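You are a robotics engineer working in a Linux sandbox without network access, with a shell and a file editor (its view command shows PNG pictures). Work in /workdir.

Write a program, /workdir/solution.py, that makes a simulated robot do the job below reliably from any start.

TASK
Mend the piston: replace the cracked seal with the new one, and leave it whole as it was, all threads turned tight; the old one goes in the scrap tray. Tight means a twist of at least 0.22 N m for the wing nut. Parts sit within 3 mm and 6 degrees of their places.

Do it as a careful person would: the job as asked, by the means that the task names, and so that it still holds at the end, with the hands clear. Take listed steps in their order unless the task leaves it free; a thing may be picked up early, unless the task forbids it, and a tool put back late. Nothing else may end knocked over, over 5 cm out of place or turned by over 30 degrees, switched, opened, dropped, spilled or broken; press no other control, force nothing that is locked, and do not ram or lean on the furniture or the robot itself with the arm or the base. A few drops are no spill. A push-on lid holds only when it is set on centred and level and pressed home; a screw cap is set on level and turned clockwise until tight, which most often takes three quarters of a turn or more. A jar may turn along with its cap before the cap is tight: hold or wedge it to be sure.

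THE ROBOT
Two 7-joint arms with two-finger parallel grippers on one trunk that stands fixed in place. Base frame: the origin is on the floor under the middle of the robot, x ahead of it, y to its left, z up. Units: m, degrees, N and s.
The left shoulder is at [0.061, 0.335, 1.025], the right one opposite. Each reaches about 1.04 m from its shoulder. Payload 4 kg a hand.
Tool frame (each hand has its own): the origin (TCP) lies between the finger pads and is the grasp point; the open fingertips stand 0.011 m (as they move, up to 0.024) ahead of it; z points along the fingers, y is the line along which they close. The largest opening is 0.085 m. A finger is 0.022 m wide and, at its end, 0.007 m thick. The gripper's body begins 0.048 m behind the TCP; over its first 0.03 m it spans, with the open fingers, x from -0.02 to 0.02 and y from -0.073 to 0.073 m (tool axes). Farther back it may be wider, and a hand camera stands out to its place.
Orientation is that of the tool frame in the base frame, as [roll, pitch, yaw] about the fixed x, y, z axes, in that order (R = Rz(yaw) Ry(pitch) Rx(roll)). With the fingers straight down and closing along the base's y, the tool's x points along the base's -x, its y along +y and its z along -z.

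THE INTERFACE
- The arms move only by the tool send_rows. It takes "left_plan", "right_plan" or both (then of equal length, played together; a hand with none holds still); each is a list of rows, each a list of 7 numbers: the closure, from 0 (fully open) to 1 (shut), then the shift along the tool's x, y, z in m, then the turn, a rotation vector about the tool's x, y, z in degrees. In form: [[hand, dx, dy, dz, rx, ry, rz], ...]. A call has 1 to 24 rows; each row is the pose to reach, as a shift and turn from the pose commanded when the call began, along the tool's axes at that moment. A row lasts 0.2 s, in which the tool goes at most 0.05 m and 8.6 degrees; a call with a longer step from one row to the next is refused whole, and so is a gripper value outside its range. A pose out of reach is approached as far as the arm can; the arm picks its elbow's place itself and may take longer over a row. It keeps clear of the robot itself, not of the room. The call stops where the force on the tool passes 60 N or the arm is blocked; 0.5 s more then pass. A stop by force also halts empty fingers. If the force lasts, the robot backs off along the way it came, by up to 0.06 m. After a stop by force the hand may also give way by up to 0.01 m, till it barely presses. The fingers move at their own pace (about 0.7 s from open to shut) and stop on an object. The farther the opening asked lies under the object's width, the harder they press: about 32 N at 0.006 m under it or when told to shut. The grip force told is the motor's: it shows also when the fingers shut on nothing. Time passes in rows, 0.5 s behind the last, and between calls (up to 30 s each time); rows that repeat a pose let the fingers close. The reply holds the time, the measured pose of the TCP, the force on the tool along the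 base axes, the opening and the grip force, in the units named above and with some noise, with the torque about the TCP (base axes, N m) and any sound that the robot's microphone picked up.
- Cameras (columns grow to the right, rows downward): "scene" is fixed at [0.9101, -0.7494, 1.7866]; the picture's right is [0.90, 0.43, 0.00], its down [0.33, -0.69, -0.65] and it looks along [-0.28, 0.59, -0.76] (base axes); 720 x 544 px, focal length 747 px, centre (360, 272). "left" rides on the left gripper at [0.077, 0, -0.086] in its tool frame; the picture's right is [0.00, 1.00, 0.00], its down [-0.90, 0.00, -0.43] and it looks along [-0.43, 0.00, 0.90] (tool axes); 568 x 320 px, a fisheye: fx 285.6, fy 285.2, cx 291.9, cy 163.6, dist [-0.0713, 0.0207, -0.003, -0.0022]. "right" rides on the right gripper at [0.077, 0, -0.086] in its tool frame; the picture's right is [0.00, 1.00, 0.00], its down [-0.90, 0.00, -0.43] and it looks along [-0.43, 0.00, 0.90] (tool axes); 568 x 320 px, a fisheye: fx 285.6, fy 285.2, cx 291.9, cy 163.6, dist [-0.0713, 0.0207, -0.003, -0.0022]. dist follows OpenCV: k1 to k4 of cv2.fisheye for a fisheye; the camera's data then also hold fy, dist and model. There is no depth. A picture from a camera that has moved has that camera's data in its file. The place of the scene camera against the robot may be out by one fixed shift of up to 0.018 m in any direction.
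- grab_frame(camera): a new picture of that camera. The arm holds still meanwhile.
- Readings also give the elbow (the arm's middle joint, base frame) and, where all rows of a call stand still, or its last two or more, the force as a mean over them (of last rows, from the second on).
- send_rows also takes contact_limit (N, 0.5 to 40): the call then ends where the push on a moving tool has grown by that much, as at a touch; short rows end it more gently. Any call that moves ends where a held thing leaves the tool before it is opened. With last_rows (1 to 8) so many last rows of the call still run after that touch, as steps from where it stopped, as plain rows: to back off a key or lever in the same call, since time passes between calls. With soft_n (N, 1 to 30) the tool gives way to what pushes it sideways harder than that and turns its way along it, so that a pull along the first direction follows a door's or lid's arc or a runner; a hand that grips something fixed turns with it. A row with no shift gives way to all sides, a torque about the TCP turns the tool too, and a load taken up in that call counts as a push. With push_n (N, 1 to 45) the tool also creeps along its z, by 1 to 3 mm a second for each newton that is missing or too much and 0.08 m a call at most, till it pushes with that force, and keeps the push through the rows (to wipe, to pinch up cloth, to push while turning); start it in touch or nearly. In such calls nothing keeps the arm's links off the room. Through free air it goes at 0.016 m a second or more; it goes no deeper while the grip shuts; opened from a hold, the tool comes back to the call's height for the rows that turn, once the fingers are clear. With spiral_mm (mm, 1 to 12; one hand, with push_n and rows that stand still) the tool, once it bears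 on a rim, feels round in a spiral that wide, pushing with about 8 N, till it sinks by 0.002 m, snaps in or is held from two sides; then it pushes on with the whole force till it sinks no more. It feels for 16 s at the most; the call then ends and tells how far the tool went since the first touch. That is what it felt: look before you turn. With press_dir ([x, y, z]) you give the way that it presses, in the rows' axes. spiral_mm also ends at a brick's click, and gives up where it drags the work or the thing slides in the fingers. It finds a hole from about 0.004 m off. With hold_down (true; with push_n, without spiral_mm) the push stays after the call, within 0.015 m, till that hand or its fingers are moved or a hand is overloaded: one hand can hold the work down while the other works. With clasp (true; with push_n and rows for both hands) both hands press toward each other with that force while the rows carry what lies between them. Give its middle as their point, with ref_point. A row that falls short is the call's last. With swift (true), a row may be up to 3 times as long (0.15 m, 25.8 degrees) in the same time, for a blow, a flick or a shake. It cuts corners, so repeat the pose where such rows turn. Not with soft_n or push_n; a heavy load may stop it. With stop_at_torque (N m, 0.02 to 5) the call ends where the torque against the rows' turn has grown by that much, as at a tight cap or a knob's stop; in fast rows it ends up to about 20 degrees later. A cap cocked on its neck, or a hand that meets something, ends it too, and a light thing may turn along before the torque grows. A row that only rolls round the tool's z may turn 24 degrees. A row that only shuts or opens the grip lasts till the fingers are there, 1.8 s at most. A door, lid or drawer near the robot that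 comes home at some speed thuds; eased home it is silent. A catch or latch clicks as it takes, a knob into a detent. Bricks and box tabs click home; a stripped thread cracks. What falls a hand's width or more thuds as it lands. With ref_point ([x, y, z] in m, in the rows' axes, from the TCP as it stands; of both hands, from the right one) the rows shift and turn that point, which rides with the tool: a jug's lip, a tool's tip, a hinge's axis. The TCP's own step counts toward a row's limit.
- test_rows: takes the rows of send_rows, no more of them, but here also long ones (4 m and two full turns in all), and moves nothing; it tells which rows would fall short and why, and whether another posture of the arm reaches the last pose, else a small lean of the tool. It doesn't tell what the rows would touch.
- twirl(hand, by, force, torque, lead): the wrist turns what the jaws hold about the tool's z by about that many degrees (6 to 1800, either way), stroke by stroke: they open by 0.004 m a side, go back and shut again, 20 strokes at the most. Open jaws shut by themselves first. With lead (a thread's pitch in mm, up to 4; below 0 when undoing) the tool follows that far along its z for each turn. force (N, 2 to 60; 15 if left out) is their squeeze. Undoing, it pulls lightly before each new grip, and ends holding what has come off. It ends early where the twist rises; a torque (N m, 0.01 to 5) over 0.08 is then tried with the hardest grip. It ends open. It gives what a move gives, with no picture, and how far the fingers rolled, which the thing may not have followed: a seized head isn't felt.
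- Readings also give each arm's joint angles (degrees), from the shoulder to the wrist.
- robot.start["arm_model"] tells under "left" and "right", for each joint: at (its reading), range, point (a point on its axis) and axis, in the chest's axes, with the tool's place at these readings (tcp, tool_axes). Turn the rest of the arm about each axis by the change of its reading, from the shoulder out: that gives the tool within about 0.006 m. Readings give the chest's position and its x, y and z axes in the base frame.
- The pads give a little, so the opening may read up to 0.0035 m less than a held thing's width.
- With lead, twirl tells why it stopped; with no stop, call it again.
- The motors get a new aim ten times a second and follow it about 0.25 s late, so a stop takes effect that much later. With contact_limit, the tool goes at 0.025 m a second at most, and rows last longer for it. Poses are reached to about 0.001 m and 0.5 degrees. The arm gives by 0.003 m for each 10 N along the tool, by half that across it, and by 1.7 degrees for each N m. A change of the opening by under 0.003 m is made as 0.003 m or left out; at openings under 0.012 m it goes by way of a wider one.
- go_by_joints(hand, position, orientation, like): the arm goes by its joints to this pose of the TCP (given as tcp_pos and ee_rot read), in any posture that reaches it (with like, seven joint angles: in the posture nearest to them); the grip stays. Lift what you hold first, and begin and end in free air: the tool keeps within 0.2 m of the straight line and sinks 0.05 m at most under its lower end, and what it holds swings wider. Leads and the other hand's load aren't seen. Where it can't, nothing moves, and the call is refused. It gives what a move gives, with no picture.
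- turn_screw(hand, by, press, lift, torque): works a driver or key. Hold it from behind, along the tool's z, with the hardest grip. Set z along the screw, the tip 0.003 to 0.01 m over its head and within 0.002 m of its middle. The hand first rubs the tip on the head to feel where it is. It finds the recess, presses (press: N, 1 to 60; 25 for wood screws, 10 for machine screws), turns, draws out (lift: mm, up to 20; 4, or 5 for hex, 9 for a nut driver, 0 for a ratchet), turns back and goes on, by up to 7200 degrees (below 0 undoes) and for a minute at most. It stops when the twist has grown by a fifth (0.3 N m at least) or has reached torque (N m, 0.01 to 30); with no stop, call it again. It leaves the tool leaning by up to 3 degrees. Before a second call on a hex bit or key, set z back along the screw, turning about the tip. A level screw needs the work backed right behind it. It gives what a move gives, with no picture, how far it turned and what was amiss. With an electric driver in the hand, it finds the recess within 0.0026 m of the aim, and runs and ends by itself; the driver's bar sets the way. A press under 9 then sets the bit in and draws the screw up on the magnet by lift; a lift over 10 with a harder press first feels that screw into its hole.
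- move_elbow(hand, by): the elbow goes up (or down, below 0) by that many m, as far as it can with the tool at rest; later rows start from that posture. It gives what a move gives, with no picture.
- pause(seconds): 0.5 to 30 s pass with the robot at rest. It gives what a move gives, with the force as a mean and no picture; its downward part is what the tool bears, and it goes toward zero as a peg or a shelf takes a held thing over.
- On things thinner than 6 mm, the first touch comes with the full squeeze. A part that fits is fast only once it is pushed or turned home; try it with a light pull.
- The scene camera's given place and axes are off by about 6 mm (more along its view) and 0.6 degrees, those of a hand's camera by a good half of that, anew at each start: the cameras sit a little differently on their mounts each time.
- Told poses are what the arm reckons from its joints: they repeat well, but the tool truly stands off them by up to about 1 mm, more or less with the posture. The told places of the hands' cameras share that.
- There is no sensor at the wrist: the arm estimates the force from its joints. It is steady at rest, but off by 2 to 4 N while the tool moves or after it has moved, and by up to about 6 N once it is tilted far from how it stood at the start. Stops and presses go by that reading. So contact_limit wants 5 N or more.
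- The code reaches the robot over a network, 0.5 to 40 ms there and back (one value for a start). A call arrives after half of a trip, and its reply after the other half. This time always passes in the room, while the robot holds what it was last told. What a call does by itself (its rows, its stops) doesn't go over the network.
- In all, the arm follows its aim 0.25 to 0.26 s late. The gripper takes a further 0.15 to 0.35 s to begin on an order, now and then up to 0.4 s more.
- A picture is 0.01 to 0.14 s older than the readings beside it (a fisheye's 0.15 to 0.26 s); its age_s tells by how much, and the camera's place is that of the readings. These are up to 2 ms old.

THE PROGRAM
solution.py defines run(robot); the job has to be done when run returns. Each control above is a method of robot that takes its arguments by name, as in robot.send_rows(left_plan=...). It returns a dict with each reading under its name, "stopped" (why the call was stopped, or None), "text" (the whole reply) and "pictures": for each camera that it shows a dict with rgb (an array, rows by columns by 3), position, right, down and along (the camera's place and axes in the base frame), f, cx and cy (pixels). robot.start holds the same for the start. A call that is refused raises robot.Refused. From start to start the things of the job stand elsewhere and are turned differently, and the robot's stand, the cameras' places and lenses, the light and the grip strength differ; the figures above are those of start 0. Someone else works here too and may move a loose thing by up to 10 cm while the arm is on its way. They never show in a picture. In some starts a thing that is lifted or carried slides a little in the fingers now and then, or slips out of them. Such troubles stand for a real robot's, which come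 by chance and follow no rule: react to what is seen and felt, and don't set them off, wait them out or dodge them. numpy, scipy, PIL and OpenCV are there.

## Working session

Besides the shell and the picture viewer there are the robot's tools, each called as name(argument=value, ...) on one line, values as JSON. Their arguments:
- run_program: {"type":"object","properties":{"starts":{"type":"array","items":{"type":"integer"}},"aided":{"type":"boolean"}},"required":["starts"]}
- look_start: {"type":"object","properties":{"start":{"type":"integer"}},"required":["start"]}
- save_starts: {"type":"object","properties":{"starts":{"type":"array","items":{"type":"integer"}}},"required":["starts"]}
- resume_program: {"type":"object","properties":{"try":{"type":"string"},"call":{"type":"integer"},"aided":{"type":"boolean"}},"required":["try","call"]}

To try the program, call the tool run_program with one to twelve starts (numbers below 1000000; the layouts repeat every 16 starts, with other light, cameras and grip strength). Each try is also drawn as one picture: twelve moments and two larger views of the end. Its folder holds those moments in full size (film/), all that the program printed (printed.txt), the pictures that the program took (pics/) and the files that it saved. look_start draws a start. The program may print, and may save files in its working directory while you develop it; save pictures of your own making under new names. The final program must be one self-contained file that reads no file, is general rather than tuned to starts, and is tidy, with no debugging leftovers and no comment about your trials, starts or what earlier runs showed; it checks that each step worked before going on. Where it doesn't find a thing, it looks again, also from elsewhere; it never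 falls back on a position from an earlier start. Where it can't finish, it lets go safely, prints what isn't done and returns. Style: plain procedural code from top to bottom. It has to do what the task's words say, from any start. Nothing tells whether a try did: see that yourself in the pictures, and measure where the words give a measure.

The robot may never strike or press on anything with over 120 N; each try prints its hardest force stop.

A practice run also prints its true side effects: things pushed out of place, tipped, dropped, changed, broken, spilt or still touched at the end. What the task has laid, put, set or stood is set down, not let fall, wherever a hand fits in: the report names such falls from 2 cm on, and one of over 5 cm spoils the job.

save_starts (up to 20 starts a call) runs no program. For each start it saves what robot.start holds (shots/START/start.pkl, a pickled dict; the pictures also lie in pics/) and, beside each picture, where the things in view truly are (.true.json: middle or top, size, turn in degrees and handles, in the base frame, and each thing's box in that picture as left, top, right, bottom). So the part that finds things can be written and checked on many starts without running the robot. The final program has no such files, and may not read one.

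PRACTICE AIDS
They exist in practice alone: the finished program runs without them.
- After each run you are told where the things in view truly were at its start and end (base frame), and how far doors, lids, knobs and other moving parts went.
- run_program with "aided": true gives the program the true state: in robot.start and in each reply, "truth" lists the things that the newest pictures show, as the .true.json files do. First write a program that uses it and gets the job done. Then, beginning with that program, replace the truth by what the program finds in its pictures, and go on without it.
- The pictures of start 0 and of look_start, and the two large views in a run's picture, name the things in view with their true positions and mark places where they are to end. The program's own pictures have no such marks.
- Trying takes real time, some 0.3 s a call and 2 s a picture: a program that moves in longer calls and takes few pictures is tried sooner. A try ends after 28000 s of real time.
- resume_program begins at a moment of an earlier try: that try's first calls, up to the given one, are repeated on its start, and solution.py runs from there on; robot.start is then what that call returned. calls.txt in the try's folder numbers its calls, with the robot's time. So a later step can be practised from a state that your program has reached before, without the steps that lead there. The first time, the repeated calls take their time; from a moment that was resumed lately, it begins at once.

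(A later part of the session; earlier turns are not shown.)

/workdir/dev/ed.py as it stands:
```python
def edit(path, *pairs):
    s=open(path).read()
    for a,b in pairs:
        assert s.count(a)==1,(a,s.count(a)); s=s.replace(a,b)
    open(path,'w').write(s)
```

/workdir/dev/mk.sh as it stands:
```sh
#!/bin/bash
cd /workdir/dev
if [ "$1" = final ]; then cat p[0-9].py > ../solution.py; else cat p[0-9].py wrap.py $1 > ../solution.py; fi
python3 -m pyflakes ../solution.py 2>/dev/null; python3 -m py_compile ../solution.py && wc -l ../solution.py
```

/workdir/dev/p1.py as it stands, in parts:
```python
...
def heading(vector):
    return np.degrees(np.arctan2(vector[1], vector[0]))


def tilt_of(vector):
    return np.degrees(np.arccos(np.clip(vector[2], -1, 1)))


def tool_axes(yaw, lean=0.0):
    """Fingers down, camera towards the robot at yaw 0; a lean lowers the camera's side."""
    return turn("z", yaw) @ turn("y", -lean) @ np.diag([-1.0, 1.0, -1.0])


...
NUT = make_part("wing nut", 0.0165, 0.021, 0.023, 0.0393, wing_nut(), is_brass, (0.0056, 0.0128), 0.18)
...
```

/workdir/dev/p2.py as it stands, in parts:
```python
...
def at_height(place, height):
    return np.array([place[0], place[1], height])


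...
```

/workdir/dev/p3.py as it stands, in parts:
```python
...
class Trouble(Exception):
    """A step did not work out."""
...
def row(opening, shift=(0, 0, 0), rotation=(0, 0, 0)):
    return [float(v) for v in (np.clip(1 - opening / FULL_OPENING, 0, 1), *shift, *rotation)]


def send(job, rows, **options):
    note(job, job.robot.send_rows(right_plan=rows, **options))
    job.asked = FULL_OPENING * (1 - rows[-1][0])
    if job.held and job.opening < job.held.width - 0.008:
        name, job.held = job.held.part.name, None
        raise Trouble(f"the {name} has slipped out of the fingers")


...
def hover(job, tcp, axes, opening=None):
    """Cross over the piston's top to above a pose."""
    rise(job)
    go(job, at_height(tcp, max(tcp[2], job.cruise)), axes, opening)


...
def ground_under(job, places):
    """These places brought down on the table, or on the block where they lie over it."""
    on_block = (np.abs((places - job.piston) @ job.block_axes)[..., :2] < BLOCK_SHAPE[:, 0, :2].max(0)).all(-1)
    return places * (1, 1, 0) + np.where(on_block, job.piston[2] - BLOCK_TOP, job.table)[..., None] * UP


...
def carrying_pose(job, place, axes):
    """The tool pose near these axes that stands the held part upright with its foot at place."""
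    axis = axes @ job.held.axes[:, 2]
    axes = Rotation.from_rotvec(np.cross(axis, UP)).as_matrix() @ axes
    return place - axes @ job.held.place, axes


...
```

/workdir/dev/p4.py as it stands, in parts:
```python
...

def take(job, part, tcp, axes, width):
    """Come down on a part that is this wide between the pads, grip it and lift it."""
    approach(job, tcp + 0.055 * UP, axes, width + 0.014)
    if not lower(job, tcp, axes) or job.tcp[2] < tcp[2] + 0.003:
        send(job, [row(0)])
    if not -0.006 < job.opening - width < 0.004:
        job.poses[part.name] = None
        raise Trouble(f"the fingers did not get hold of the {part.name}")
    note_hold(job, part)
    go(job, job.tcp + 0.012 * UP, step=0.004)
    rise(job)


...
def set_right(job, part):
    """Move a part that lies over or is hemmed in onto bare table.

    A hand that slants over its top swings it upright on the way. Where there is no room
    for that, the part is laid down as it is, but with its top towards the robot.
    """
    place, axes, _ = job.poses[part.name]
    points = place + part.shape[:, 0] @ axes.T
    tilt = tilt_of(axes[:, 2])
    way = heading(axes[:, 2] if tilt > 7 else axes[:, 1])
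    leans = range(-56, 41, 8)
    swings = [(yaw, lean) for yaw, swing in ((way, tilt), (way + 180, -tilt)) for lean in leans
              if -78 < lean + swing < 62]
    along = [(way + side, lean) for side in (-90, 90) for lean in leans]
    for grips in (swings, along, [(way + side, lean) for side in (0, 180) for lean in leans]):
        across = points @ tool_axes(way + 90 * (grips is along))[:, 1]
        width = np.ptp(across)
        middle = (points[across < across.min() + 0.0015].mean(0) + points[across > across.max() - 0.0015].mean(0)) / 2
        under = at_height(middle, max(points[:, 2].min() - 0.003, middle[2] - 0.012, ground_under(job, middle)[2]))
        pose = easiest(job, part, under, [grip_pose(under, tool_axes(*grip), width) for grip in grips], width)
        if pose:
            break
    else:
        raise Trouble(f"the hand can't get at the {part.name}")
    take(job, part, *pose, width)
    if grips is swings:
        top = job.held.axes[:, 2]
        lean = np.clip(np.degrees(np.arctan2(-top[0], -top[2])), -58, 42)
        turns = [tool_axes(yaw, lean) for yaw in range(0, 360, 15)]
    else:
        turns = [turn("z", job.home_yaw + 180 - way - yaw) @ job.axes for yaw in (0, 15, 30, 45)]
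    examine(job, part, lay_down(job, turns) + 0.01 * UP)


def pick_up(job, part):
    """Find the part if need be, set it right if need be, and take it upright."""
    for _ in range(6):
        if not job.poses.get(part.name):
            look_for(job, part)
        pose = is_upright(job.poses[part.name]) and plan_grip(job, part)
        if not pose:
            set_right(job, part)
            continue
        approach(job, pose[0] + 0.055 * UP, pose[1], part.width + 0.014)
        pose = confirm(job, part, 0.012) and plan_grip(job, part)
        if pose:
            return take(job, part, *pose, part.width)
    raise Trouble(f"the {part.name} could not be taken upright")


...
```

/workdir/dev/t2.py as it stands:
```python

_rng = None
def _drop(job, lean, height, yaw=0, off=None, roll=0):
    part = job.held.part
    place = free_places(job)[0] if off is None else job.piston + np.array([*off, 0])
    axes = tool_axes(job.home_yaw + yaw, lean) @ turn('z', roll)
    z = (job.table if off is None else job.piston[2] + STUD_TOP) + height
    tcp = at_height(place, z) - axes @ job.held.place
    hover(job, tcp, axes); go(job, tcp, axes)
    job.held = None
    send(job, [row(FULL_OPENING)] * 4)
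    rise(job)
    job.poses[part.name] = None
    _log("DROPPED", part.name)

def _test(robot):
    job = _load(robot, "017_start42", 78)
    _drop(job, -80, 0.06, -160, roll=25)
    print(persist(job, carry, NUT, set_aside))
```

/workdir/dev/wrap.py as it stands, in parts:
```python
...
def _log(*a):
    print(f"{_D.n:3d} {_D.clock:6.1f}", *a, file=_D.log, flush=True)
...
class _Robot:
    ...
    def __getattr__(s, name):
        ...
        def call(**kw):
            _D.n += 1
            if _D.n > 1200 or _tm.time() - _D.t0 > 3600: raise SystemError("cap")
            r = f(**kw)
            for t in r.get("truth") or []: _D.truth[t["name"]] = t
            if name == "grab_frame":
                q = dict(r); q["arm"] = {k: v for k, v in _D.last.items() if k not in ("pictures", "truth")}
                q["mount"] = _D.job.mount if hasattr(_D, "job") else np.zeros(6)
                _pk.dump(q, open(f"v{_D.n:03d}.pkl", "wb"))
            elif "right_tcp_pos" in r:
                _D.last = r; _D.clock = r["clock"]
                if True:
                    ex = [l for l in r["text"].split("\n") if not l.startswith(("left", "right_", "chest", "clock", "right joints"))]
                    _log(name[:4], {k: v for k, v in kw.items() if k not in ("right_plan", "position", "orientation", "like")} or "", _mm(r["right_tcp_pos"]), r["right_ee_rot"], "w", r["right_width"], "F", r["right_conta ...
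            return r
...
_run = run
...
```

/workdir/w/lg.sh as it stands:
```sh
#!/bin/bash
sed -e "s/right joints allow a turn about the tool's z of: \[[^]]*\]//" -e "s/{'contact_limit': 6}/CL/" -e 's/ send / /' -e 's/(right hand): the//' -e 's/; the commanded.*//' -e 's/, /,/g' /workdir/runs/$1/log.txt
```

```bash
cd /workdir; w/lg.sh 021_start42 | grep -v paus | sed -e 's/ Mz .* j567/ j/' | cut -c1-150 | awk '/spots/{p=1} p' | head -70
```

```text
 37  227.1    spots [[653.4,-150.8,732.4]]
 37  227.1 >> examine wing nut
 38  231.7  [654.1,-150.8,910.2] [-180.0,-0.4,177.5] w 0.0739 F [-0.6,2.7,1.0] j [34.7,81.1,142.6]
 39  232.3  [653.1,-150.8,893.5] [179.9,0.2,177.5] w 0.0739 F [-0.4,1.9,-0.5] j [36.4,78.2,141.0]
 42  234.1  [653.0,-150.9,911.1] [179.8,0.1,177.5] w 0.0739 F [-1.0,0.3,-1.0] j [35.7,80.4,141.7]
 43  238.8  [653.3,-150.5,911.2] [179.7,0.2,12.0] w 0.0739 F [-1.3,0.6,-0.7] j [8.2,75.6,-9.3]
 44  241.7  [653.1,-150.9,911.4] [-179.8,0.2,-82.3] w 0.0739 F [-1.3,0.1,0.5] j [-8.9,74.9,-93.9]
 45  243.0  [652.9,-150.9,812.2] [180.0,-0.1,-82.6] w 0.0739 F [-1.5,0.1,0.0] j [-9.9,62.4,-93.3]
 48  245.6  [653.5,-151.2,911.3] [-179.9,-0.2,-82.6] w 0.0739 F [-1.3,0.5,-0.3] j [-9.1,75.2,-94.1]
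 49  246.9  [653.4,-150.5,911.1] [-179.9,0.1,-57.6] w 0.0739 F [-1.3,-0.1,0.4] j [-5.1,75.0,-71.4]
 50  247.9  [653.1,-151.1,852.0] [-180.0,0.2,-57.8] w 0.0739 F [-1.8,1.5,0.5] j [-5.5,67.1,-71.1]
 52  248.9    find wing nut [645.6,-145.0,729.7] err [0.5,0.3,0.4] tilt 97 yaw 72 true (-109.0,96) score 0.3 14.5s
 52  248.9 >> set_right wing nut
 53  264.5  [653.2,-151.5,910.3] [-179.9,0.1,-57.8] w 0.0739 F [1.2,2.3,-0.9] j [-5.3,74.8,-71.4]
 54  266.6  [655.8,-149.6,911.8] [-180.0,7.7,-108.7] w 0.038 F [-1.1,-0.4,-1.5] j [-17.4,68.7,-113.4]
 55  267.9  [654.9,-150.4,802.5] [-180.0,7.8,-108.7] w 0.038 F [-0.7,1.9,-0.2] j [-19.8,54.6,-109.8]
 56  271.2 CL [655.5,-150.4,746.8] [179.7,8.2,-108.7] w 0.038 F [0.7,0.3,-2.6] j [-21.4,48.8,-107.8]
 57  272.5  [655.5,-150.1,748.8] [179.7,8.2,-108.7] w 0.0212 F [1.1,0.6,0.5] j [-21.4,49.1,-107.8]
 58  273.8  [655.4,-150.9,759.0] [179.8,8.2,-108.7] w 0.0212 F [-1.0,1.2,0.3] j [-21.2,50.0,-108.0]
 59  275.9  [654.9,-150.3,912.1] [179.7,8.1,-108.6] w 0.0212 F [1.8,0.1,-1.1] j [-18.4,68.9,-112.6]
 59  275.9 >> lay_down
 60  280.6  [616.5,-144.0,911.4] [179.6,7.8,56.4] w 0.0212 F [-0.2,2.8,0.9] j [17.7,82.2,27.0]
 61  282.2  [608.1,-144.3,910.1] [179.8,8.3,87.8] w 0.0212 F [-0.3,1.0,0.6] j [24.8,77.0,52.2]
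 62  283.8  [609.6,-142.7,778.7] [179.6,8.2,88.3] w 0.0212 F [-1.1,2.2,0.2] j [28.1,60.8,48.0]
 63  286.4 CL [609.2,-143.6,748.7] [179.4,8.2,88.2] w 0.0212 F [0.1,1.0,-1.0] j [29.0,57.3,47.0] stopped in row 11  force on the tool changed by as mu
 64  287.5  [609.3,-143.7,748.6] [179.6,7.8,88.2] w 0.0331 F [0.0,1.1,-1.1] j [28.7,57.3,47.4]
 65  288.6  [609.1,-143.2,803.9] [179.6,7.7,88.2] w 0.0331 F [-0.5,2.5,1.1] j [27.0,63.0,49.1]
 65  288.6 >> examine wing nut
 66  290.3  [608.8,-143.0,910.6] [179.6,7.7,88.3] w 0.0331 F [-0.3,0.9,-0.5] j [24.1,76.3,53.0]
 67  292.0  [597.1,-144.2,912.2] [-179.7,0.1,121.0] w 0.0745 F [0.8,2.3,-0.5] j [25.0,71.7,85.1]
 68  293.3  [598.5,-144.6,809.8] [-180.0,0.2,121.2] w 0.0745 F [-0.4,1.2,0.5] j [28.7,58.3,82.1]
 71  296.0  [598.4,-145.5,911.8] [179.9,0.2,121.2] w 0.0745 F [0.7,0.3,-0.5] j [24.9,70.9,85.4]
 72  300.8  [597.2,-144.8,910.9] [-179.9,0.3,-43.4] w 0.0745 F [-0.1,0.6,0.3] j [-4.1,67.7,-59.3]
 73  303.1  [597.5,-144.9,911.2] [-179.9,-0.1,-114.0] w 0.0745 F [0.0,1.3,-0.1] j [-16.3,69.1,-121.5]
 74  304.4  [598.1,-145.5,810.7] [-180.0,-0.1,-113.8] w 0.0745 F [0.1,2.7,-0.7] j [-19.1,56.0,-118.9]
 77  307.1  [597.5,-145.1,910.9] [-179.9,-0.1,-113.8] w 0.0745 F [1.6,0.3,0.3] j [-16.5,69.1,-121.1]
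 78  308.4  [597.4,-144.8,912.0] [179.8,0.4,-88.6] w 0.0745 F [0.2,0.8,0.4] j [-12.5,68.7,-98.6]
 79  309.7  [597.8,-145.4,809.4] [-180.0,-0.1,-88.7] w 0.0745 F [1.9,0.0,-0.5] j [-14.5,55.0,-97.1]
 81  310.7    find wing nut [620.4,-146.6,730.3] err [1.0,1.2,0.9] tilt 97 yaw -93 true (88.0,96) score 0.39 9.5s
 81  310.7 >> set_right wing nut
 82  321.9  [598.1,-145.0,911.4] [-179.9,-0.1,-88.7] w 0.0745 F [-0.6,1.0,0.1] j [-12.4,68.3,-98.8]
 83  325.6  [591.1,-144.1,911.4] [-179.9,-40.1,-4.0] w 0.0545 F [-0.5,1.1,0.0] j [43.4,5.5,-76.1]
 84  327.0  [592.9,-145.5,800.9] [179.5,-40.0,-3.9] w 0.0545 F [-2.8,2.1,0.2] j [37.9,-15.6,-82.9]
 85  330.3 CL [591.3,-144.5,746.6] [-179.9,-39.7,-3.8] w 0.0545 F [-1.2,1.3,-0.6] j [31.2,-23.4,-82.0]
 86  331.6  [591.7,-144.3,747.2] [-179.8,-39.8,-3.8] w 0.0116 F [-1.2,2.1,1.1] j [31.0,-23.5,-81.9]
 86  331.6 PRINT Mishap: the fingers did not get hold of the wing nut.
 87  332.7  [591.5,-144.4,745.9] [-179.8,-39.8,-3.8] w 0.0232 F [-0.8,1.2,-0.9] j [30.9,-23.6,-81.9]
 88  335.0  [591.0,-145.1,912.2] [-179.8,-39.9,-3.8] w 0.0232 F [-0.2,2.8,-0.7] j [44.6,6.0,-76.8]
 88  335.0 >> pick_up wing nut
 88  335.0 >> look_for wing nut
 89  347.4 go_b {'hand': 'right'} [529.5,-279.7,1060.0] [179.8,-0.1,179.9] w 0.0232 F [-0.4,1.2,0.1] j [24.1,86.2,153.8]
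 90  348.9  [530.9,-280.6,1059.7] [-179.7,10.2,179.9] w 0.0853 F [0.3,1.1,0.4] j [24.5,72.0,153.0]
 93  351.0  [529.3,-209.5,1060.3] [179.9,9.9,-179.9] w 0.0853 F [0.1,0.9,0.7] j [26.3,73.9,143.9]
 96  353.1  [529.7,-140.0,1059.8] [-179.7,10.0,-179.8] w 0.0853 F [1.5,1.6,-0.7] j [29.4,76.8,135.0]
 99  355.3  [531.0,-69.5,1059.6] [-179.8,10.0,-179.8] w 0.0853 F [-0.9,0.7,0.0] j [32.3,80.6,128.3]
102  357.4  [530.9,-0.2,1060.5] [-179.9,9.9,179.6] w 0.0853 F [-1.1,1.2,1.5] j [34.9,85.3,123.3]
105  360.9  [499.1,-280.2,1039.0] [179.7,-8.0,-179.8] w 0.0853 F [0.3,-0.9,-1.1] j [23.0,90.8,152.9]
108  363.2  [500.3,-209.0,1040.2] [-179.9,-8.0,179.7] w 0.0853 F [-0.9,1.9,-0.6] j [23.0,91.8,144.5]
111  365.3  [500.2,-140.6,1040.3] [-179.9,-8.0,-180.0] w 0.0853 F [-1.4,-0.9,-0.1] j [23.5,93.2,137.9]
114  367.4  [499.8,-69.7,1039.3] [-179.9,-8.1,-180.0] w 0.0853 F [0.6,1.7,-0.3] j [24.6,95.7,132.0]
117  369.7  [500.4,0.1,1040.9] [-180.0,-8.1,-179.9] w 0.0853 F [1.4,2.2,-0.6] j [26.2,100.0,128.3]
119  370.7    tray ([503.4,43.2,720.4],[0.4,-3.8,0.4]) 1.9s
119  370.7    spots [[617.4,-158.8,732.4]]
119  370.7 >> examine wing nut
120  375.0  [616.9,-158.9,910.3] [179.9,0.1,-175.7] w 0.0745 F [0.6,2.4,1.4] j [36.1,76.1,144.6]
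121  376.3  [617.0,-158.1,812.9] [-180.0,0.2,-175.7] w 0.0745 F [1.2,1.7,0.0] j [40.2,64.4,140.9]
124  378.9  [618.0,-158.1,911.1] [179.9,0.2,-175.7] w 0.0745 F [1.4,1.6,-0.7] j [35.7,76.1,144.8]
125  383.6  [617.9,-158.7,909.8] [-179.9,0.3,18.4] w 0.0745 F [0.0,1.0,-0.8] j [6.5,70.1,-2.9]
126  387.1  [617.0,-158.7,912.7] [-179.7,-0.1,-100.8] w 0.0745 F [-0.4,1.6,-0.2] j [-14.4,70.4,-108.1]
127  388.4  [617.4,-159.0,811.6] [179.7,0.1,-100.6] w 0.0745 F [-0.9,2.3,-0.3] j [-16.9,58.1,-105.8]
```

```bash
cd /workdir/dev; python3 - <<'EOF'
from ed import edit
edit('p4.py',
('''    tilt = tilt_of(axes[:, 2])
    way = heading(axes[:, 2] if tilt > 7 else axes[:, 1])
''','''    middle = place + 0.6 * part.height * axes[:, 2]
    floor = max(ground_under(job, middle)[2] - 0.001, points[:, 2].min() - 0.004)
    under = at_height(middle, max(middle[2] - 0.012, floor))
    tilt = tilt_of(axes[:, 2])
    way = heading(axes[:, 2] if tilt > 7 else axes[:, 1])
'''),
('-78 < lean + swing < 62','-92 < lean + swing < 56'),
('''        across = points @ tool_axes(way + 90 * (grips is along))[:, 1]
        width = np.ptp(across)
        middle = (points[across < across.min() + 0.0015].mean(0) + points[across > across.max() - 0.0015].mean(0)) / 2
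        under = at_height(middle, max(points[:, 2].min() - 0.003, middle[2] - 0.012, ground_under(job, middle)[2]))
''','''        width = np.ptp(points @ tool_axes(way + 90 * (grips is along))[:, 1])
'''),
('-58, 42)','-70, 42)'))
EOF
./mk.sh t2.py
```

```text
1311 ../solution.py
```

resume_program(try="017_start42", call=78, aided=true)

```text
start 42: the program ran to its end; ended at 696 s after 332 calls; force stops 0; side effects: pp nut is still touched; picture: runs/022_start42/film.png
truly, at the start (base frame, m): new seal middle [0.741, -0.189, 0.729], turned -144.0 degrees; backing plate middle [0.677, -0.075, 0.825], turned -43.0 degrees; spacer sleeve middle [0.677, -0.075, 0.835], turned -43.0 degrees; wing nut middle [0.677, -0.075, 0.852], turned -43.0 degrees; cracked seal middle [0.677, -0.075, 0.811], turned -43.0 degrees; scrap top [0.503, 0.047, 0.724], turned -43.0 degrees; scrap tray middle [0.503, 0.047, 0.731], turned -43.0 degrees; piston body middle [0.677, -0.075, 0.791], turned -43.0 degrees
truly, at the end (base frame, m): new seal middle [0.741, -0.189, 0.729], turned -144.0 degrees; backing plate middle [0.677, -0.074, 0.825], turned -42.0 degrees; spacer sleeve middle [0.677, -0.074, 0.835], turned -42.0 degrees; wing nut middle [0.596, -0.146, 0.893], turned -157.0 degrees; cracked seal middle [0.677, -0.074, 0.811], turned -42.0 degrees; scrap top [0.503, 0.047, 0.724], turned -43.0 degrees; piston body middle [0.677, -0.075, 0.791], turned -42.0 degrees; scrap tray middle [0.503, 0.047, 0.731], turned -43.0 degrees; piston leaflet middle [0.846, 0.091, 0.853], turned -40.0 degrees
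Mishap: the fingers did not get hold of the wing nut.
Mishap: the fingers did not get hold of the wing nut.
Mishap: the fingers did not get hold of the wing nut.
Mishap: the fingers did not get hold of the wing nut.
Mishap: there is no room on the table.
Mishap: there is no room on the table.
False
calls 332 clock 696.3 real 578
```

```bash
cd /workdir; w/lg.sh 022_start42 | grep -v paus | sed -e 's/ Mz .* j567/ j/' | cut -c1-140 | awk '/>> set_right/{p=1} />> (examine|look_for)/{p=0} p||/find|PRINT/' | head -60
```

```text
 52  249.5    find wing nut [648.0,-137.0,735.1] err [0.5,0.7,2.6] tilt 113 yaw 52 true (-127.0,116) score 0.38 12.6s
 52  249.5 >> set_right wing nut
 53  263.2  [649.3,-147.6,912.1] [180.0,0.0,-61.3] w 0.0739 F [-1.5,1.8,-0.6] j [-6.1,74.8,-74.9]
 54  267.3  [655.3,-148.2,911.0] [179.8,-24.2,53.7] w 0.0389 F [-1.4,1.5,0.0] j [10.3,41.2,34.9]
 55  268.6  [655.4,-148.0,801.2] [-179.8,-23.8,53.5] w 0.0389 F [-1.0,0.7,-1.1] j [13.2,27.9,35.0]
 56  272.1 CL [655.2,-148.0,748.3] [-179.9,-23.8,54.0] w 0.0391 F [2.2,0.5,-0.2] j [14.8,22.0,35.7]
 57  273.4  [656.2,-147.5,751.8] [180.0,-24.1,54.0] w 0.0125 F [-0.1,2.1,2.6] j [14.7,22.1,35.8]
 57  273.4 PRINT Mishap: the fingers did not get hold of the wing nut.
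 58  275.0  [656.1,-147.7,751.9] [-179.9,-24.1,54.0] w 0.0244 F [0.2,1.4,-1.9] j [14.7,22.2,35.8]
 59  277.1  [655.5,-147.8,907.6] [180.0,-24.1,54.0] w 0.0244 F [-0.3,1.5,-0.8] j [10.1,41.2,35.4]
 60  277.8  [656.1,-147.4,911.1] [-179.9,-24.0,54.0] w 0.0244 F [-1.6,1.5,-1.7] j [10.0,41.9,35.5]
 60  277.8 >> pick_up wing nut
106  329.8    find wing nut [652.7,-140.1,731.3] err [0.9,1.2,1.9] tilt 97 yaw 56 true (-124.0,96) score 0.34 12.5s
106  329.8 >> set_right wing nut
107  343.4  [656.6,-150.7,911.3] [-180.0,0.1,-54.7] w 0.0745 F [-1.1,1.0,-0.2] j [-3.9,75.6,-69.1]
108  347.5  [662.3,-152.7,911.6] [179.9,-24.0,53.9] w 0.0383 F [0.1,-0.7,-0.6] j [11.3,42.6,35.0]
109  348.9  [660.6,-151.3,801.3] [-179.9,-23.9,54.3] w 0.0383 F [0.9,1.2,-1.3] j [14.4,28.9,35.5]
110  352.2 CL [660.3,-152.0,747.6] [-179.9,-23.9,53.8] w 0.0383 F [-0.3,2.2,-0.1] j [15.7,22.7,35.4]
111  353.6  [661.7,-151.6,750.7] [180.0,-24.1,53.8] w 0.0125 F [-0.1,2.1,3.5] j [15.7,22.8,35.4]
111  353.6 PRINT Mishap: the fingers did not get hold of the wing nut.
112  355.1  [661.6,-151.7,750.6] [180.0,-24.1,53.8] w 0.0244 F [-0.2,1.9,-0.8] j [15.6,22.8,35.4]
113  357.4  [660.6,-152.4,909.1] [-180.0,-24.0,53.8] w 0.0244 F [-1.4,1.6,1.0] j [10.8,42.1,35.2]
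113  357.4 >> pick_up wing nut
160  411.9    find wing nut [657.3,-145.5,731.3] err [0.4,0.7,1.8] tilt 97 yaw 55 true (-125.0,96) score 0.32 11.7s
160  411.9 >> set_right wing nut
161  424.8  [660.5,-158.8,911.2] [180.0,0.0,-51.1] w 0.0739 F [0.3,0.9,-0.3] j [-2.5,75.6,-65.5]
162  428.8  [666.2,-157.5,911.2] [-179.8,-24.3,53.5] w 0.038 F [2.5,1.0,-0.8] j [9.9,42.8,36.5]
163  430.1  [665.4,-156.9,802.8] [179.9,-24.1,53.7] w 0.038 F [-0.4,2.3,0.6] j [14.9,29.1,35.2]
164  433.4 CL [665.6,-157.9,747.0] [179.9,-24.0,53.7] w 0.038 F [1.2,1.6,0.5] j [16.3,23.0,35.5]
165  434.8  [666.5,-156.5,750.9] [-180.0,-24.0,53.7] w 0.0125 F [1.5,2.6,4.4] j [16.2,23.6,35.5]
165  434.8 PRINT Mishap: the fingers did not get hold of the wing nut.
166  436.3  [666.3,-156.6,750.9] [-180.0,-24.0,53.7] w 0.0244 F [1.7,1.7,-1.0] j [16.2,23.6,35.5]
167  438.7  [665.4,-157.1,907.5] [-179.9,-23.7,53.6] w 0.0244 F [0.0,0.4,-1.1] j [11.3,43.1,35.3]
168  439.4  [666.5,-156.6,910.8] [-179.8,-23.7,53.6] w 0.0244 F [0.0,0.1,-1.7] j [11.2,43.8,35.3]
168  439.4 >> pick_up wing nut
214  491.8    find wing nut [662.3,-149.9,731.0] err [0.3,1.2,1.6] tilt 97 yaw 54 true (-125.0,96) score 0.34 13.1s
214  491.8 >> set_right wing nut
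215  506.0  [665.7,-158.6,911.2] [-179.9,0.3,-47.9] w 0.0739 F [-0.9,0.0,-1.9] j [-2.3,76.6,-62.3]
216  509.5  [671.7,-159.6,910.9] [179.7,-16.1,52.4] w 0.038 F [0.2,1.5,-0.2] j [12.5,54.1,31.6]
217  510.8  [672.9,-159.9,802.8] [179.9,-16.0,52.3] w 0.038 F [0.3,-0.6,0.2] j [14.8,40.7,31.2]
218  514.1 CL [670.6,-159.9,746.9] [-180.0,-15.8,52.8] w 0.038 F [-0.3,1.1,-1.5] j [16.2,34.6,31.5]
219  515.2  [672.6,-158.8,752.5] [179.8,-16.2,52.8] w 0.0125 F [0.1,0.0,7.2] j [16.0,34.8,31.5]
219  515.2 PRINT Mishap: the fingers did not get hold of the wing nut.
220  516.9  [672.4,-158.9,752.6] [179.8,-16.2,52.8] w 0.0244 F [-0.6,-1.2,0.8] j [16.0,34.8,31.5]
221  519.0  [671.4,-160.1,905.3] [-179.9,-15.7,52.7] w 0.0244 F [1.8,0.4,-1.0] j [11.9,54.1,32.5]
222  519.7  [673.0,-158.6,912.0] [-179.9,-15.8,52.7] w 0.0244 F [1.5,2.7,-1.4] j [11.8,55.2,32.4]
222  519.7 >> pick_up wing nut
268  572.6    find wing nut [667.4,-153.6,730.4] err [1.2,1.0,1.1] tilt 96 yaw 51 true (-128.0,96) score 0.35 13.1s
268  572.6 >> set_right wing nut
269  586.7  [679.0,-162.0,799.9] [-179.8,8.1,-39.8] w 0.0545 F [-0.6,2.3,-1.8] j [-3.7,73.7,-51.1]
270  590.1 CL [678.2,-163.4,744.6] [-179.8,8.1,-39.9] w 0.0545 F [-1.7,1.9,-0.6] j [-3.9,67.8,-50.4]
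271  591.7  [678.7,-163.7,744.6] [-179.9,8.2,-40.3] w 0.0415 F [-0.1,0.2,-0.1] j [-4.0,68.3,-50.7]
272  593.0  [678.7,-163.6,757.5] [-179.9,8.1,-40.3] w 0.0415 F [0.2,0.7,-0.8] j [-4.0,69.3,-50.8]
273  595.1  [678.3,-163.3,910.8] [180.0,8.2,-40.2] w 0.0415 F [-0.7,0.8,-1.2] j [-4.4,88.5,-52.5]
273  595.1 >> lay_down
273  595.1 PRINT Mishap: there is no room on the table.
273  595.1 >> lay_down
274  597.3  [598.7,-147.8,910.9] [-179.9,7.9,-69.9] w 0.0415 F [0.2,2.6,-0.6] j [-8.8,68.3,-80.8]
275  599.5  [598.3,-148.4,775.4] [179.8,8.5,-70.4] w 0.0415 F [1.7,-1.2,-0.8] j [-10.7,51.4,-77.5]
276  602.2 CL [599.5,-147.3,744.2] [-179.9,8.0,-70.3] w 0.0415 F [0.9,0.3,0.9] j [-10.9,47.6,-77.1] stopped in row 10  force on the tool cha
```

```bash
cd /workdir/dev; python3 - <<'EOF'
from ed import edit
edit('p4.py',
('-70, 42)','-64, 42)'),
('''def take(job, part, tcp, axes, width):
    """Come down on a part that is this wide between the pads, grip it and lift it."""''',
'''def take(job, part, tcp, axes, width, least):
    """Come down on a part that is this wide between the pads, grip it and lift it."""'''),
('if not -0.006 < job.opening - width < 0.004:','if not least < job.opening < width + 0.004:'),
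('    take(job, part, *pose, width)\n','    take(job, part, *pose, width, least=0.008)\n'),
('return take(job, part, *pose, part.width)','return take(job, part, *pose, part.width, least=part.width - 0.004)'))
EOF
./mk.sh t2.py
```

```text
1311 ../solution.py
```

resume_program(try="017_start42", call=78, aided=true)

```text
start 42: the program ran to its end; ended at 411 s after 130 calls; force stops 0; side effects: none; picture: runs/023_start42/film.png
truly, at the start (base frame, m): new seal middle [0.741, -0.189, 0.729], turned -144.0 degrees; backing plate middle [0.677, -0.075, 0.825], turned -43.0 degrees; spacer sleeve middle [0.677, -0.075, 0.835], turned -43.0 degrees; wing nut middle [0.677, -0.075, 0.852], turned -43.0 degrees; cracked seal middle [0.677, -0.075, 0.811], turned -43.0 degrees; scrap top [0.503, 0.047, 0.724], turned -43.0 degrees; scrap tray middle [0.503, 0.047, 0.731], turned -43.0 degrees; piston body middle [0.677, -0.075, 0.791], turned -43.0 degrees
truly, at the end (base frame, m): new seal middle [0.741, -0.189, 0.729], turned -144.0 degrees; backing plate middle [0.677, -0.074, 0.825], turned -42.0 degrees; spacer sleeve middle [0.677, -0.074, 0.835], turned -42.0 degrees; wing nut middle [0.597, -0.146, 0.732], turned 4.0 degrees; cracked seal middle [0.677, -0.074, 0.811], turned -42.0 degrees; scrap top [0.503, 0.047, 0.724], turned -43.0 degrees; piston body middle [0.677, -0.075, 0.791], turned -42.0 degrees; scrap tray middle [0.503, 0.047, 0.731], turned -43.0 degrees; piston leaflet middle [0.846, 0.091, 0.853], turned -40.0 degrees
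True
calls 130 clock 411.1 real 313
```

```bash
cd /workdir; cat > w/sr.sh <<'EOF'
#!/bin/bash
/workdir/w/lg.sh $1 | grep -v paus | sed -e 's/ Mz .* j567/ j/' | cut -c1-140 | awk '/>> set_right/{p=1} />> (examine|look_for)/{p=0} p||/find|PRINT|DROP/'
EOF
chmod +x w/sr.sh; w/sr.sh 023_start42 | head -50
```

```text
  6  194.4 DROPPED wing nut
 52  247.9    find wing nut [642.0,-137.2,731.4] err [0.6,1.3,2.2] tilt 96 yaw 50 true (-130.0,96) score 0.3 10.1s
 52  247.9 >> set_right wing nut
 53  259.2  [645.0,-146.5,910.8] [180.0,0.1,-64.0] w 0.0739 F [-2.4,1.7,-1.1] j [-5.6,74.1,-78.0]
 54  263.3  [650.7,-149.7,912.5] [179.9,-23.9,49.3] w 0.038 F [-1.4,1.4,-1.9] j [10.2,39.3,29.9]
 55  264.7  [648.0,-149.3,800.9] [-179.9,-24.2,49.3] w 0.038 F [1.7,2.5,-0.2] j [13.3,23.9,29.9]
 56  268.0 CL [649.5,-149.9,747.7] [180.0,-24.2,49.3] w 0.038 F [-2.0,2.2,0.3] j [14.6,17.9,30.2]
 57  269.3  [651.2,-148.5,751.0] [-179.9,-24.2,49.4] w 0.0125 F [-0.5,4.6,2.2] j [14.5,18.5,30.2]
 58  270.6  [649.5,-149.7,760.0] [-179.8,-23.9,49.3] w 0.0125 F [1.9,1.6,-1.8] j [14.3,19.8,30.1]
 59  271.3  [651.5,-147.7,763.3] [-179.8,-23.9,49.3] w 0.0125 F [1.2,0.9,-3.1] j [14.2,20.5,30.0]
 60  273.4  [651.8,-148.2,911.5] [-179.8,-23.9,49.3] w 0.0125 F [-1.1,1.5,-0.3] j [9.8,39.6,30.3]
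 60  273.4 >> lay_down
 61  277.9  [598.2,-136.1,910.5] [-179.6,-23.8,-107.5] w 0.0125 F [-0.8,1.1,-0.2] j [-9.4,93.7,-123.2]
 62  279.4  [599.1,-135.3,779.0] [-179.7,-24.2,-106.8] w 0.0125 F [-0.5,0.2,-0.3] j [-11.7,79.3,-125.2]
 63  281.9 CL [599.6,-136.4,750.0] [179.9,-23.7,-107.2] w 0.0125 F [-1.4,0.8,1.1] j [-12.7,76.9,-125.7] stopped in row 10  force on the tool
 64  283.0  [599.6,-136.4,750.0] [179.9,-23.7,-107.2] w 0.0244 F [-1.5,0.8,0.7] j [-12.7,76.9,-125.7]
 65  284.2  [599.7,-136.0,805.5] [180.0,-23.7,-107.2] w 0.0244 F [-0.1,0.7,-0.9] j [-11.4,82.0,-124.8]
 82  313.1    find wing nut [605.5,-139.9,730.8] err [0.6,0.3,1.2] tilt 98 yaw -105 true (74.0,96) score 0.38 9.0s
 82  313.1 >> set_right wing nut
 83  323.8  [587.1,-135.2,910.8] [-180.0,-0.3,-46.3] w 0.0745 F [-0.1,2.0,-1.6] j [-8.0,66.8,-60.8]
 84  328.6  [590.9,-136.2,911.1] [-179.9,5.6,111.5] w 0.0545 F [0.1,0.5,1.2] j [23.3,70.2,74.3]
 85  330.5  [591.7,-135.7,911.5] [-179.8,8.0,163.5] w 0.0545 F [-1.9,1.0,0.2] j [33.5,63.1,117.8]
 86  331.8  [592.0,-134.8,799.4] [-179.9,8.1,163.8] w 0.0545 F [1.0,2.1,-0.4] j [41.2,49.5,110.7]
 87  335.1 CL [591.4,-136.2,745.0] [179.9,7.8,163.5] w 0.0545 F [0.3,1.8,0.5] j [44.3,43.3,107.6]
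 88  336.7  [591.3,-136.3,745.4] [179.9,7.8,163.5] w 0.0415 F [0.1,1.8,0.6] j [44.3,43.3,107.6]
 89  338.0  [591.7,-135.9,757.3] [179.8,7.8,163.5] w 0.0415 F [-0.6,1.5,-0.6] j [43.5,44.7,108.3]
 90  340.1  [591.1,-136.9,911.4] [179.9,7.8,163.5] w 0.0415 F [-1.3,0.0,-1.3] j [34.3,63.3,117.5]
 90  340.1 >> lay_down
 91  343.6  [605.0,-156.0,911.6] [179.9,-64.0,120.1] w 0.0415 F [0.3,-0.4,1.4] j [-9.9,98.8,110.9]
 92  345.1  [604.8,-156.8,772.1] [179.4,-64.1,120.6] w 0.0415 F [-1.1,0.1,-0.1] j [-6.2,94.9,119.9]
 93  347.6 CL [604.3,-157.5,743.1] [179.5,-64.1,120.5] w 0.0415 F [-0.4,-1.4,0.7] j [-5.7,95.1,121.6] stopped in row 10  force on the tool c
 94  349.1  [604.3,-157.5,743.1] [179.5,-64.1,120.5] w 0.0531 F [0.1,-1.4,-0.1] j [-5.7,95.1,121.6]
 95  350.2  [603.5,-157.3,797.5] [-179.5,-64.0,119.5] w 0.0531 F [0.6,-0.4,2.5] j [-7.0,94.8,118.1]
111  373.1    find wing nut [599.9,-149.5,721.3] err [0.9,0.5,0.8] tilt 0 yaw -161 true (19.0,0) score 0.47 10.6s
116  391.3    find wing nut [600.1,-148.8,721.4] err [1.1,1.2,0.9] tilt 0 yaw 20 true (19.0,0) score 0.42 0.1s
124  401.9    find wing nut [598.1,-144.8,882.2] err [1.1,1.1,1.7] tilt 0 yaw 4 true (4.0,0) score 0.43 0.0s
124  401.9    find wing nut [598.3,-144.8,883.3] err [1.7,1.1,2.8] tilt 2 yaw 4 true (4.0,0) score 0.41 1.3s
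130  411.1    find wing nut [597.1,-144.8,720.4] err [0.1,1.2,-0.1] tilt 0 yaw 5 true (4.0,0) score 0.34 0.1s
130  411.1 PRINT True
```

```bash
cd /workdir/dev; cat > t3.py <<'EOF'

def _test(robot):
    global STEPS
    rng = np.random.default_rng(int(abs(sum(robot.start["right_joint angles"])) * 1000) + int(robot.start["pictures"]["right"]["rgb"].sum() % 1000))
    def shaky(put):
        state = {"n": 0}
        def g(job):
            state["n"] += 1
            if state["n"] == 1 and rng.random() < 0.6:
                part = job.held.part
                kind = rng.choice(["stud", "stud", "edge", "table"])
                r = {"stud": rng.uniform(0, 0.003), "edge": rng.uniform(0.006, 0.045), "table": rng.uniform(0.05, 0.1)}[kind]
                a = np.radians(rng.uniform(-250, -30))
                place = job.piston + r * np.array([np.cos(a), np.sin(a), 0])
                tcp, axes = carrying_pose(job, place, tool_axes(job.home_yaw - 30, 0) if abs(job.held.axes[2, 2]) > 0.999 else job.axes)
                hover(job, tcp, axes)
                job.held = None
                send(job, [row(job.opening + 0.01)] * 3)
                _log("DROP", part.name, kind, round(r * 1000))
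                raise Trouble("dropped on purpose")
            return put(job)
        g.__name__ = put.__name__
        return g
    STEPS = tuple((s[0], s[1], s[2], shaky(s[3])) if len(s) == 4 else s for s in STEPS[:-2]) + (("nut on", carry, NUT, shaky(put_on_stud)),)
    _run(robot)
EOF
sed -i 's/_D.n > 1200 or _tm.time() - _D.t0 > 3600/_D.n > 1000 or _tm.time() - _D.t0 > 3000/' wrap.py; ./mk.sh t3.py
```

```text
1317 ../solution.py
```

run_program(starts=[50,51,52,53], aided=true)

```text
start 50: the program ran to its end; ended at 394 s after 214 calls; force stops 0; side effects: none; picture: runs/024_start50/film.png
truly, at the start (base frame, m): new seal middle [0.599, -0.112, 0.729], turned -37.0 degrees; backing plate middle [0.712, -0.11, 0.825], turned -43.0 degrees; spacer sleeve middle [0.712, -0.11, 0.835], turned -43.0 degrees; wing nut middle [0.712, -0.11, 0.852], turned -43.0 degrees; cracked seal middle [0.712, -0.11, 0.811], turned -43.0 degrees; scrap top [0.538, 0.011, 0.724], turned -43.0 degrees; scrap tray middle [0.538, 0.011, 0.731], turned -43.0 degrees; piston body middle [0.712, -0.11, 0.791], turned -43.0 degrees
truly, at the end (base frame, m): new seal middle [0.599, -0.112, 0.729], turned -37.0 degrees; backing plate middle [0.711, -0.11, 0.825], turned -43.0 degrees; spacer sleeve middle [0.761, -0.02, 0.726], turned -59.0 degrees; wing nut middle [0.651, -0.204, 0.732], turned 147.0 degrees; cracked seal middle [0.711, -0.11, 0.811], turned -43.0 degrees; scrap top [0.538, 0.011, 0.724], turned -43.0 degrees; piston body middle [0.712, -0.11, 0.791], turned -43.0 degrees; scrap tray middle [0.538, 0.011, 0.731], turned -43.0 degrees
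Mishap: dropped on purpose.
Mishap: there is no level ground for the spacer sleeve here.
Mishap: the hand can't get at the spacer sleeve.
Mishap: the hand can't get at the spacer sleeve.
Mishap: the hand can't get at the spacer sleeve.
Mishap: the hand can't get at the spacer sleeve.
Not done: set the spacer sleeve aside; set the backing plate aside; put the cracked seal in the scrap tray; put the new seal on; put the backing plate on; put the spacer sleeve on; nut on.
calls 214 clock 393.9 real 653

start 51: the program ran to its end; ended at 568 s after 335 calls; force stops 0; side effects: none; picture: runs/024_start51/film.png
truly, at the start (base frame, m): new seal middle [0.575, -0.126, 0.729], turned -156.0 degrees; backing plate middle [0.677, -0.075, 0.825], turned -43.0 degrees; spacer sleeve middle [0.677, -0.075, 0.835], turned -43.0 degrees; wing nut middle [0.677, -0.075, 0.852], turned -43.0 degrees; cracked seal middle [0.677, -0.075, 0.811], turned -43.0 degrees; scrap top [0.503, 0.047, 0.724], turned -43.0 degrees; piston body middle [0.677, -0.075, 0.791], turned -43.0 degrees; scrap tray middle [0.503, 0.047, 0.731], turned -43.0 degrees; piston leaflet middle [0.76, 0.103, 0.853], turned -45.0 degrees
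truly, at the end (base frame, m): new seal middle [0.575, -0.126, 0.729], turned -156.0 degrees; backing plate middle [0.677, -0.074, 0.825], turned -42.0 degrees; spacer sleeve middle [0.677, -0.074, 0.835], turned -58.0 degrees; wing nut middle [0.546, 0.15, 0.732], turned 119.0 degrees; cracked seal middle [0.677, -0.074, 0.811], turned -42.0 degrees; scrap top [0.503, 0.047, 0.724], turned -43.0 degrees; piston body middle [0.677, -0.075, 0.791], turned -43.0 degrees
Mishap: dropped on purpose.
Mishap: the fingers did not get hold of the wing nut.
Mishap: the hand did not get to its place (stopped in row 3 (right hand): the held thing left the tool; the commanded pose is now the measured one).
Mishap: the fingers did not get hold of the wing nut.
Mishap: the wing nut was not found.
Mishap: the fingers did not get hold of the wing nut.
Not done: set the wing nut aside; set the spacer sleeve aside; set the backing plate aside; put the cracked seal in the scrap tray; put the new seal on; put the backing plate on; put the spacer sleeve on; nut on.
Mishap: the hand did not get to its place (stopped in row 3 (right hand): the held thing left the tool; the commanded pose is now the measured one).
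calls 335 clock 567.8 real 797

start 52: the program ran to its end; ended at 616 s after 393 calls; force stops 0; side effects: none; picture: runs/024_start52/film.png
truly, at the start (base frame, m): new seal middle [0.706, -0.218, 0.729], turned 72.0 degrees; backing plate middle [0.677, -0.075, 0.825], turned -43.0 degrees; spacer sleeve middle [0.677, -0.075, 0.835], turned -43.0 degrees; wing nut middle [0.677, -0.075, 0.852], turned -43.0 degrees; cracked seal middle [0.677, -0.075, 0.811], turned -43.0 degrees; scrap top [0.503, 0.047, 0.724], turned -43.0 degrees; scrap tray middle [0.503, 0.047, 0.731], turned -43.0 degrees
truly, at the end (base frame, m): new seal middle [0.677, -0.076, 0.811], turned 48.0 degrees; backing plate middle [0.676, -0.075, 0.825], turned -43.0 degrees; spacer sleeve middle [0.677, -0.075, 0.835], turned -125.0 degrees; wing nut middle [0.677, -0.075, 0.86], turned 58.0 degrees; cracked seal middle [0.504, 0.049, 0.733], turned -24.0 degrees; scrap top [0.503, 0.047, 0.724], turned -43.0 degrees
Mishap: dropped on purpose.
Mishap: dropped on purpose.
Mishap: dropped on purpose.
The piston has its new seal, and the cracked one lies in the scrap tray.
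calls 393 clock 616.3 real 868

start 53: the program ran to its end; ended at 1108 s after 711 calls; force stops 0; side effects: none; picture: runs/024_start53/film.png
truly, at the start (base frame, m): new seal middle [0.886, -0.248, 0.729], turned -75.0 degrees; backing plate middle [0.712, -0.11, 0.825], turned -43.0 degrees; spacer sleeve middle [0.712, -0.11, 0.835], turned -43.0 degrees; wing nut middle [0.712, -0.11, 0.852], turned -43.0 degrees; cracked seal middle [0.712, -0.11, 0.811], turned -43.0 degrees; scrap top [0.538, 0.011, 0.724], turned -43.0 degrees; scrap tray middle [0.538, 0.011, 0.731], turned -43.0 degrees; piston leaflet middle [0.784, 0.063, 0.853], turned -36.0 degrees; piston body middle [0.712, -0.11, 0.791], turned -43.0 degrees
truly, at the end (base frame, m): new seal middle [0.712, -0.11, 0.811], turned -75.0 degrees; backing plate middle [0.712, -0.111, 0.825], turned 22.0 degrees; spacer sleeve middle [0.712, -0.11, 0.835], turned -56.0 degrees; wing nut middle [0.712, -0.111, 0.86], turned 58.0 degrees; cracked seal middle [0.539, 0.011, 0.733], turned 15.0 degrees; scrap top [0.541, 0.01, 0.724], turned -43.0 degrees; piston body middle [0.712, -0.111, 0.791], turned -43.0 degrees; scrap tray middle [0.541, 0.01, 0.731], turned -43.0 degrees
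Mishap: dropped on purpose.
Mishap: dropped on purpose.
Mishap: dropped on purpose.
Mishap: dropped on purpose.
Mishap: dropped on purpose.
Mishap: dropped on purpose.
The piston has its new seal, and the cracked one lies in the scrap tray.
calls 711 clock 1107.9 real 1461
```

```bash
cd /workdir; cat > w/ev.sh <<'EOF'
#!/bin/bash
# events: drops, examine results, mishaps
/workdir/w/lg.sh $1 | awk '/>> examine/{e=1} /DROP|PRINT|spots|>> set_right|Error|stopped: /{ if($0 !~ /on purpose/) print} e&&/find/{print; if($0 !~ /NONE/) e=0}' | sed -e 's/  */ /g' -e 's/find [a-z]* \([a-z]*\) /\1 /' | cut -c1-135
EOF
chmod +x w/ev.sh; for s in 50 51 52 53; do echo "== $s"; w/ev.sh 024_start$s | head -45; done
```

```text
== 50
 98 207.4 DROP spacer sleeve stud 3
129 233.5 spots [[700.5,-193.8,730.8]]
144 256.6 sleeve [703.3,-196.4,719.6] err [0.3,-0.4,-0.4] tilt 0 yaw 6 true (14.0,180) score 0.6 20.8s
159 298.6 PRINT Mishap: there is no level ground for the spacer sleeve here.
197 348.2 spots [[756.5,-21.8,730.8]]
212 370.5 sleeve [760.8,-20.5,719.4] err [-0.2,0.3,-0.7] tilt 8 yaw 131 true (-59.0,180) score 0.54 17.2s
212 370.5 >> set_right spacer sleeve
212 370.5 PRINT Mishap: the hand can't get at the spacer sleeve.
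213 389.2 >> set_right spacer sleeve
213 389.2 PRINT Mishap: the hand can't get at the spacer sleeve.
213 389.2 >> set_right spacer sleeve
213 389.2 PRINT Mishap: the hand can't get at the spacer sleeve.
213 389.2 >> set_right spacer sleeve
213 389.2 PRINT Mishap: the hand can't get at the spacer sleeve.
213 389.2 PRINT Not done: set the spacer sleeve aside; set the backing plate aside; put the cracked seal in the scrap tray; put the new
== 51
 81 183.4 DROP wing nut edge 27
112 210.7 spots [[545.4,144.6,732.7]]
126 229.1 nut NONE true [546.0,150.0,720.0] (119.0,180) 2.9s
139 246.5 nut NONE true [546.0,150.0,720.0] (119.0,180) 1.9s
139 246.5 nut [676.9,-49.0,837.6] err [131.3,-210.4,103.9] tilt 99 yaw 3 true (119.0,180) score 0.22 2.6s
139 246.5 >> set_right wing nut
144 264.4 PRINT Mishap: the fingers did not get hold of the wing nut.
145 265.2 PRINT Mishap: the hand did not get to its place (stopped in row 3 held thing left the tool
177 303.8 spots [[545.4,144.6,732.7]]
191 324.7 nut NONE true [546.0,150.0,720.0] (119.0,180) 6.6s
204 345.9 nut NONE true [546.0,150.0,720.0] (119.0,180) 3.1s
204 345.9 nut [676.8,-49.8,836.3] err [130.8,-211.3,104.4] tilt 90 yaw 0 true (119.0,180) score 0.24 3.7s
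204 345.9 >> set_right wing nut
209 365.6 PRINT Mishap: the fingers did not get hold of the wing nut.
242 405.8 spots [[545.4,144.6,732.7]]
256 425.1 nut NONE true [546.0,150.0,720.0] (119.0,180) 5.2s
269 444.9 nut NONE true [546.0,150.0,720.0] (119.0,180) 2.5s
269 444.9 nut NONE true [546.0,150.0,720.0] (119.0,180) 4.5s
269 444.9 nut NONE true [546.0,150.0,720.0] (119.0,180) 16.4s
269 444.9 PRINT Mishap: the wing nut was not found.
300 494.6 spots [[545.4,144.6,732.7]]
314 513.1 nut NONE true [546.0,150.0,720.0] (119.0,180) 5.2s
327 532.8 nut NONE true [546.0,150.0,720.0] (119.0,180) 2.3s
327 532.8 nut [684.4,-47.0,838.0] err [135.4,-208.1,105.2] tilt 94 yaw -14 true (119.0,180) score 0.24 3.0s
327 532.8 >> set_right wing nut
332 551.0 PRINT Mishap: the fingers did not get hold of the wing nut.
332 551.0 PRINT Not done: set the wing nut aside; set the spacer sleeve aside; set the backing plate aside; put the cracked seal in the
333 552.4 PRINT Mishap: the hand did not get to its place (stopped in row 3 held thing left the tool
== 52
100 210.0 DROP spacer sleeve edge 7
131 236.0 spots [[597.6,-79.6,734.0]]
146 256.5 sleeve [601.3,-78.3,722.5] err [1.3,-1.3,2.5] tilt 0 yaw 12 true (-125.0,180) score 0.5 19.1s
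198 349.9 DROP cracked seal stud 3
229 375.9 spots []
243 393.4 seal [676.6,-75.4,803.7] err [0.6,-0.4,1.7] tilt 0 yaw 1 true (-69.0,0) score 0.5 3.7s
272 439.1 DROP new seal table 90
303 465.3 spots [[569.6,-23.6,734.0]]
317 484.3 seal [571.3,-16.7,721.6] err [1.3,-0.7,1.6] tilt 0 yaw -132 true (47.0,0) score 0.68 23.7s
392 609.2 PRINT The piston has its new seal,and the cracked one lies in the scrap tray.
== 53
 79 182.6 DROP wing nut table 77
110 208.7 spots [[736.2,-186.2,731.5]]
125 232.5 nut [736.3,-183.3,719.8] err [-0.7,-0.3,-0.7] tilt 0 yaw 130 true (130.0,0) score 0.42 6.7s
176 312.8 DROP backing plate stud 0
207 339.3 spots []
221 356.5 plate [712.5,-110.8,819.7] err [-0.5,0.2,-0.7] tilt 0 yaw 172 true (-171.0,0) score 0.5 3.8s
250 398.8 DROP cracked seal stud 2
281 425.0 spots []
295 443.4 seal [711.8,-110.6,801.9] err [-0.2,-0.6,-0.1] tilt 0 yaw 168 true (-31.0,0) score 0.45 3.7s
345 524.5 DROP backing plate stud 2
376 550.9 spots [[660.2,-42.2,732.4]]
390 569.6 plate NONE true [659.0,-49.0,720.0] (22.0,4) 11.4s
405 597.5 plate NONE true [659.0,-49.0,720.0] (22.0,4) 1.9s
405 597.5 plate NONE true [659.0,-49.0,720.0] (22.0,4) 3.7s
405 597.5 plate [657.9,-48.7,721.4] err [-1.1,0.3,0.1] tilt 0 yaw 0 true (22.0,4) score 0.65 1.3s
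420 621.1 plate [659.2,-49.3,721.4] err [0.2,-0.3,0.1] tilt 0 yaw -127 true (22.0,4) score 0.51 14.8s
451 677.8 DROP spacer sleeve stud 1
482 704.5 spots []
494 719.9 sleeve [711.7,-110.7,829.3] err [-0.3,-0.7,0.3] tilt 0 yaw 0 true (-56.0,0) score 0.44 1.2s
531 766.6 nut NONE true [577.0,-211.0,720.0] (104.0,0) 29.1s
563 832.4 spots [[576.2,-210.2,732.4]]
578 857.7 nut [576.8,-211.5,719.5] err [-0.2,-0.5,-1.0] tilt 0 yaw 103 true (104.0,0) score 0.49 6.2s
589 883.7 DROP wing nut table 51
620 910.3 spots [[572.2,37.8,732.4]]
634 929.9 nut [575.9,46.0,734.1] err [0.1,0.8,0.5] tilt 98 yaw -45 true (135.0,96) score 0.37 21.7s
634 929.9 >> set_right wing nut
662 1000.9 nut [644.2,-181.6,729.1] err [-0.1,-0.2,-0.2] tilt 96 yaw -98 true (80.0,96) score 0.41 12.7s
662 1000.9 >> set_right wing nut
691 1066.5 nut [634.9,-189.0,719.5] err [-0.1,0.0,-1.0] tilt 0 yaw 27 true (27.0,0) score 0.51 7.9s
710 1101.3 PRINT The piston has its new seal,and the cracked one lies in the scrap tray.
```

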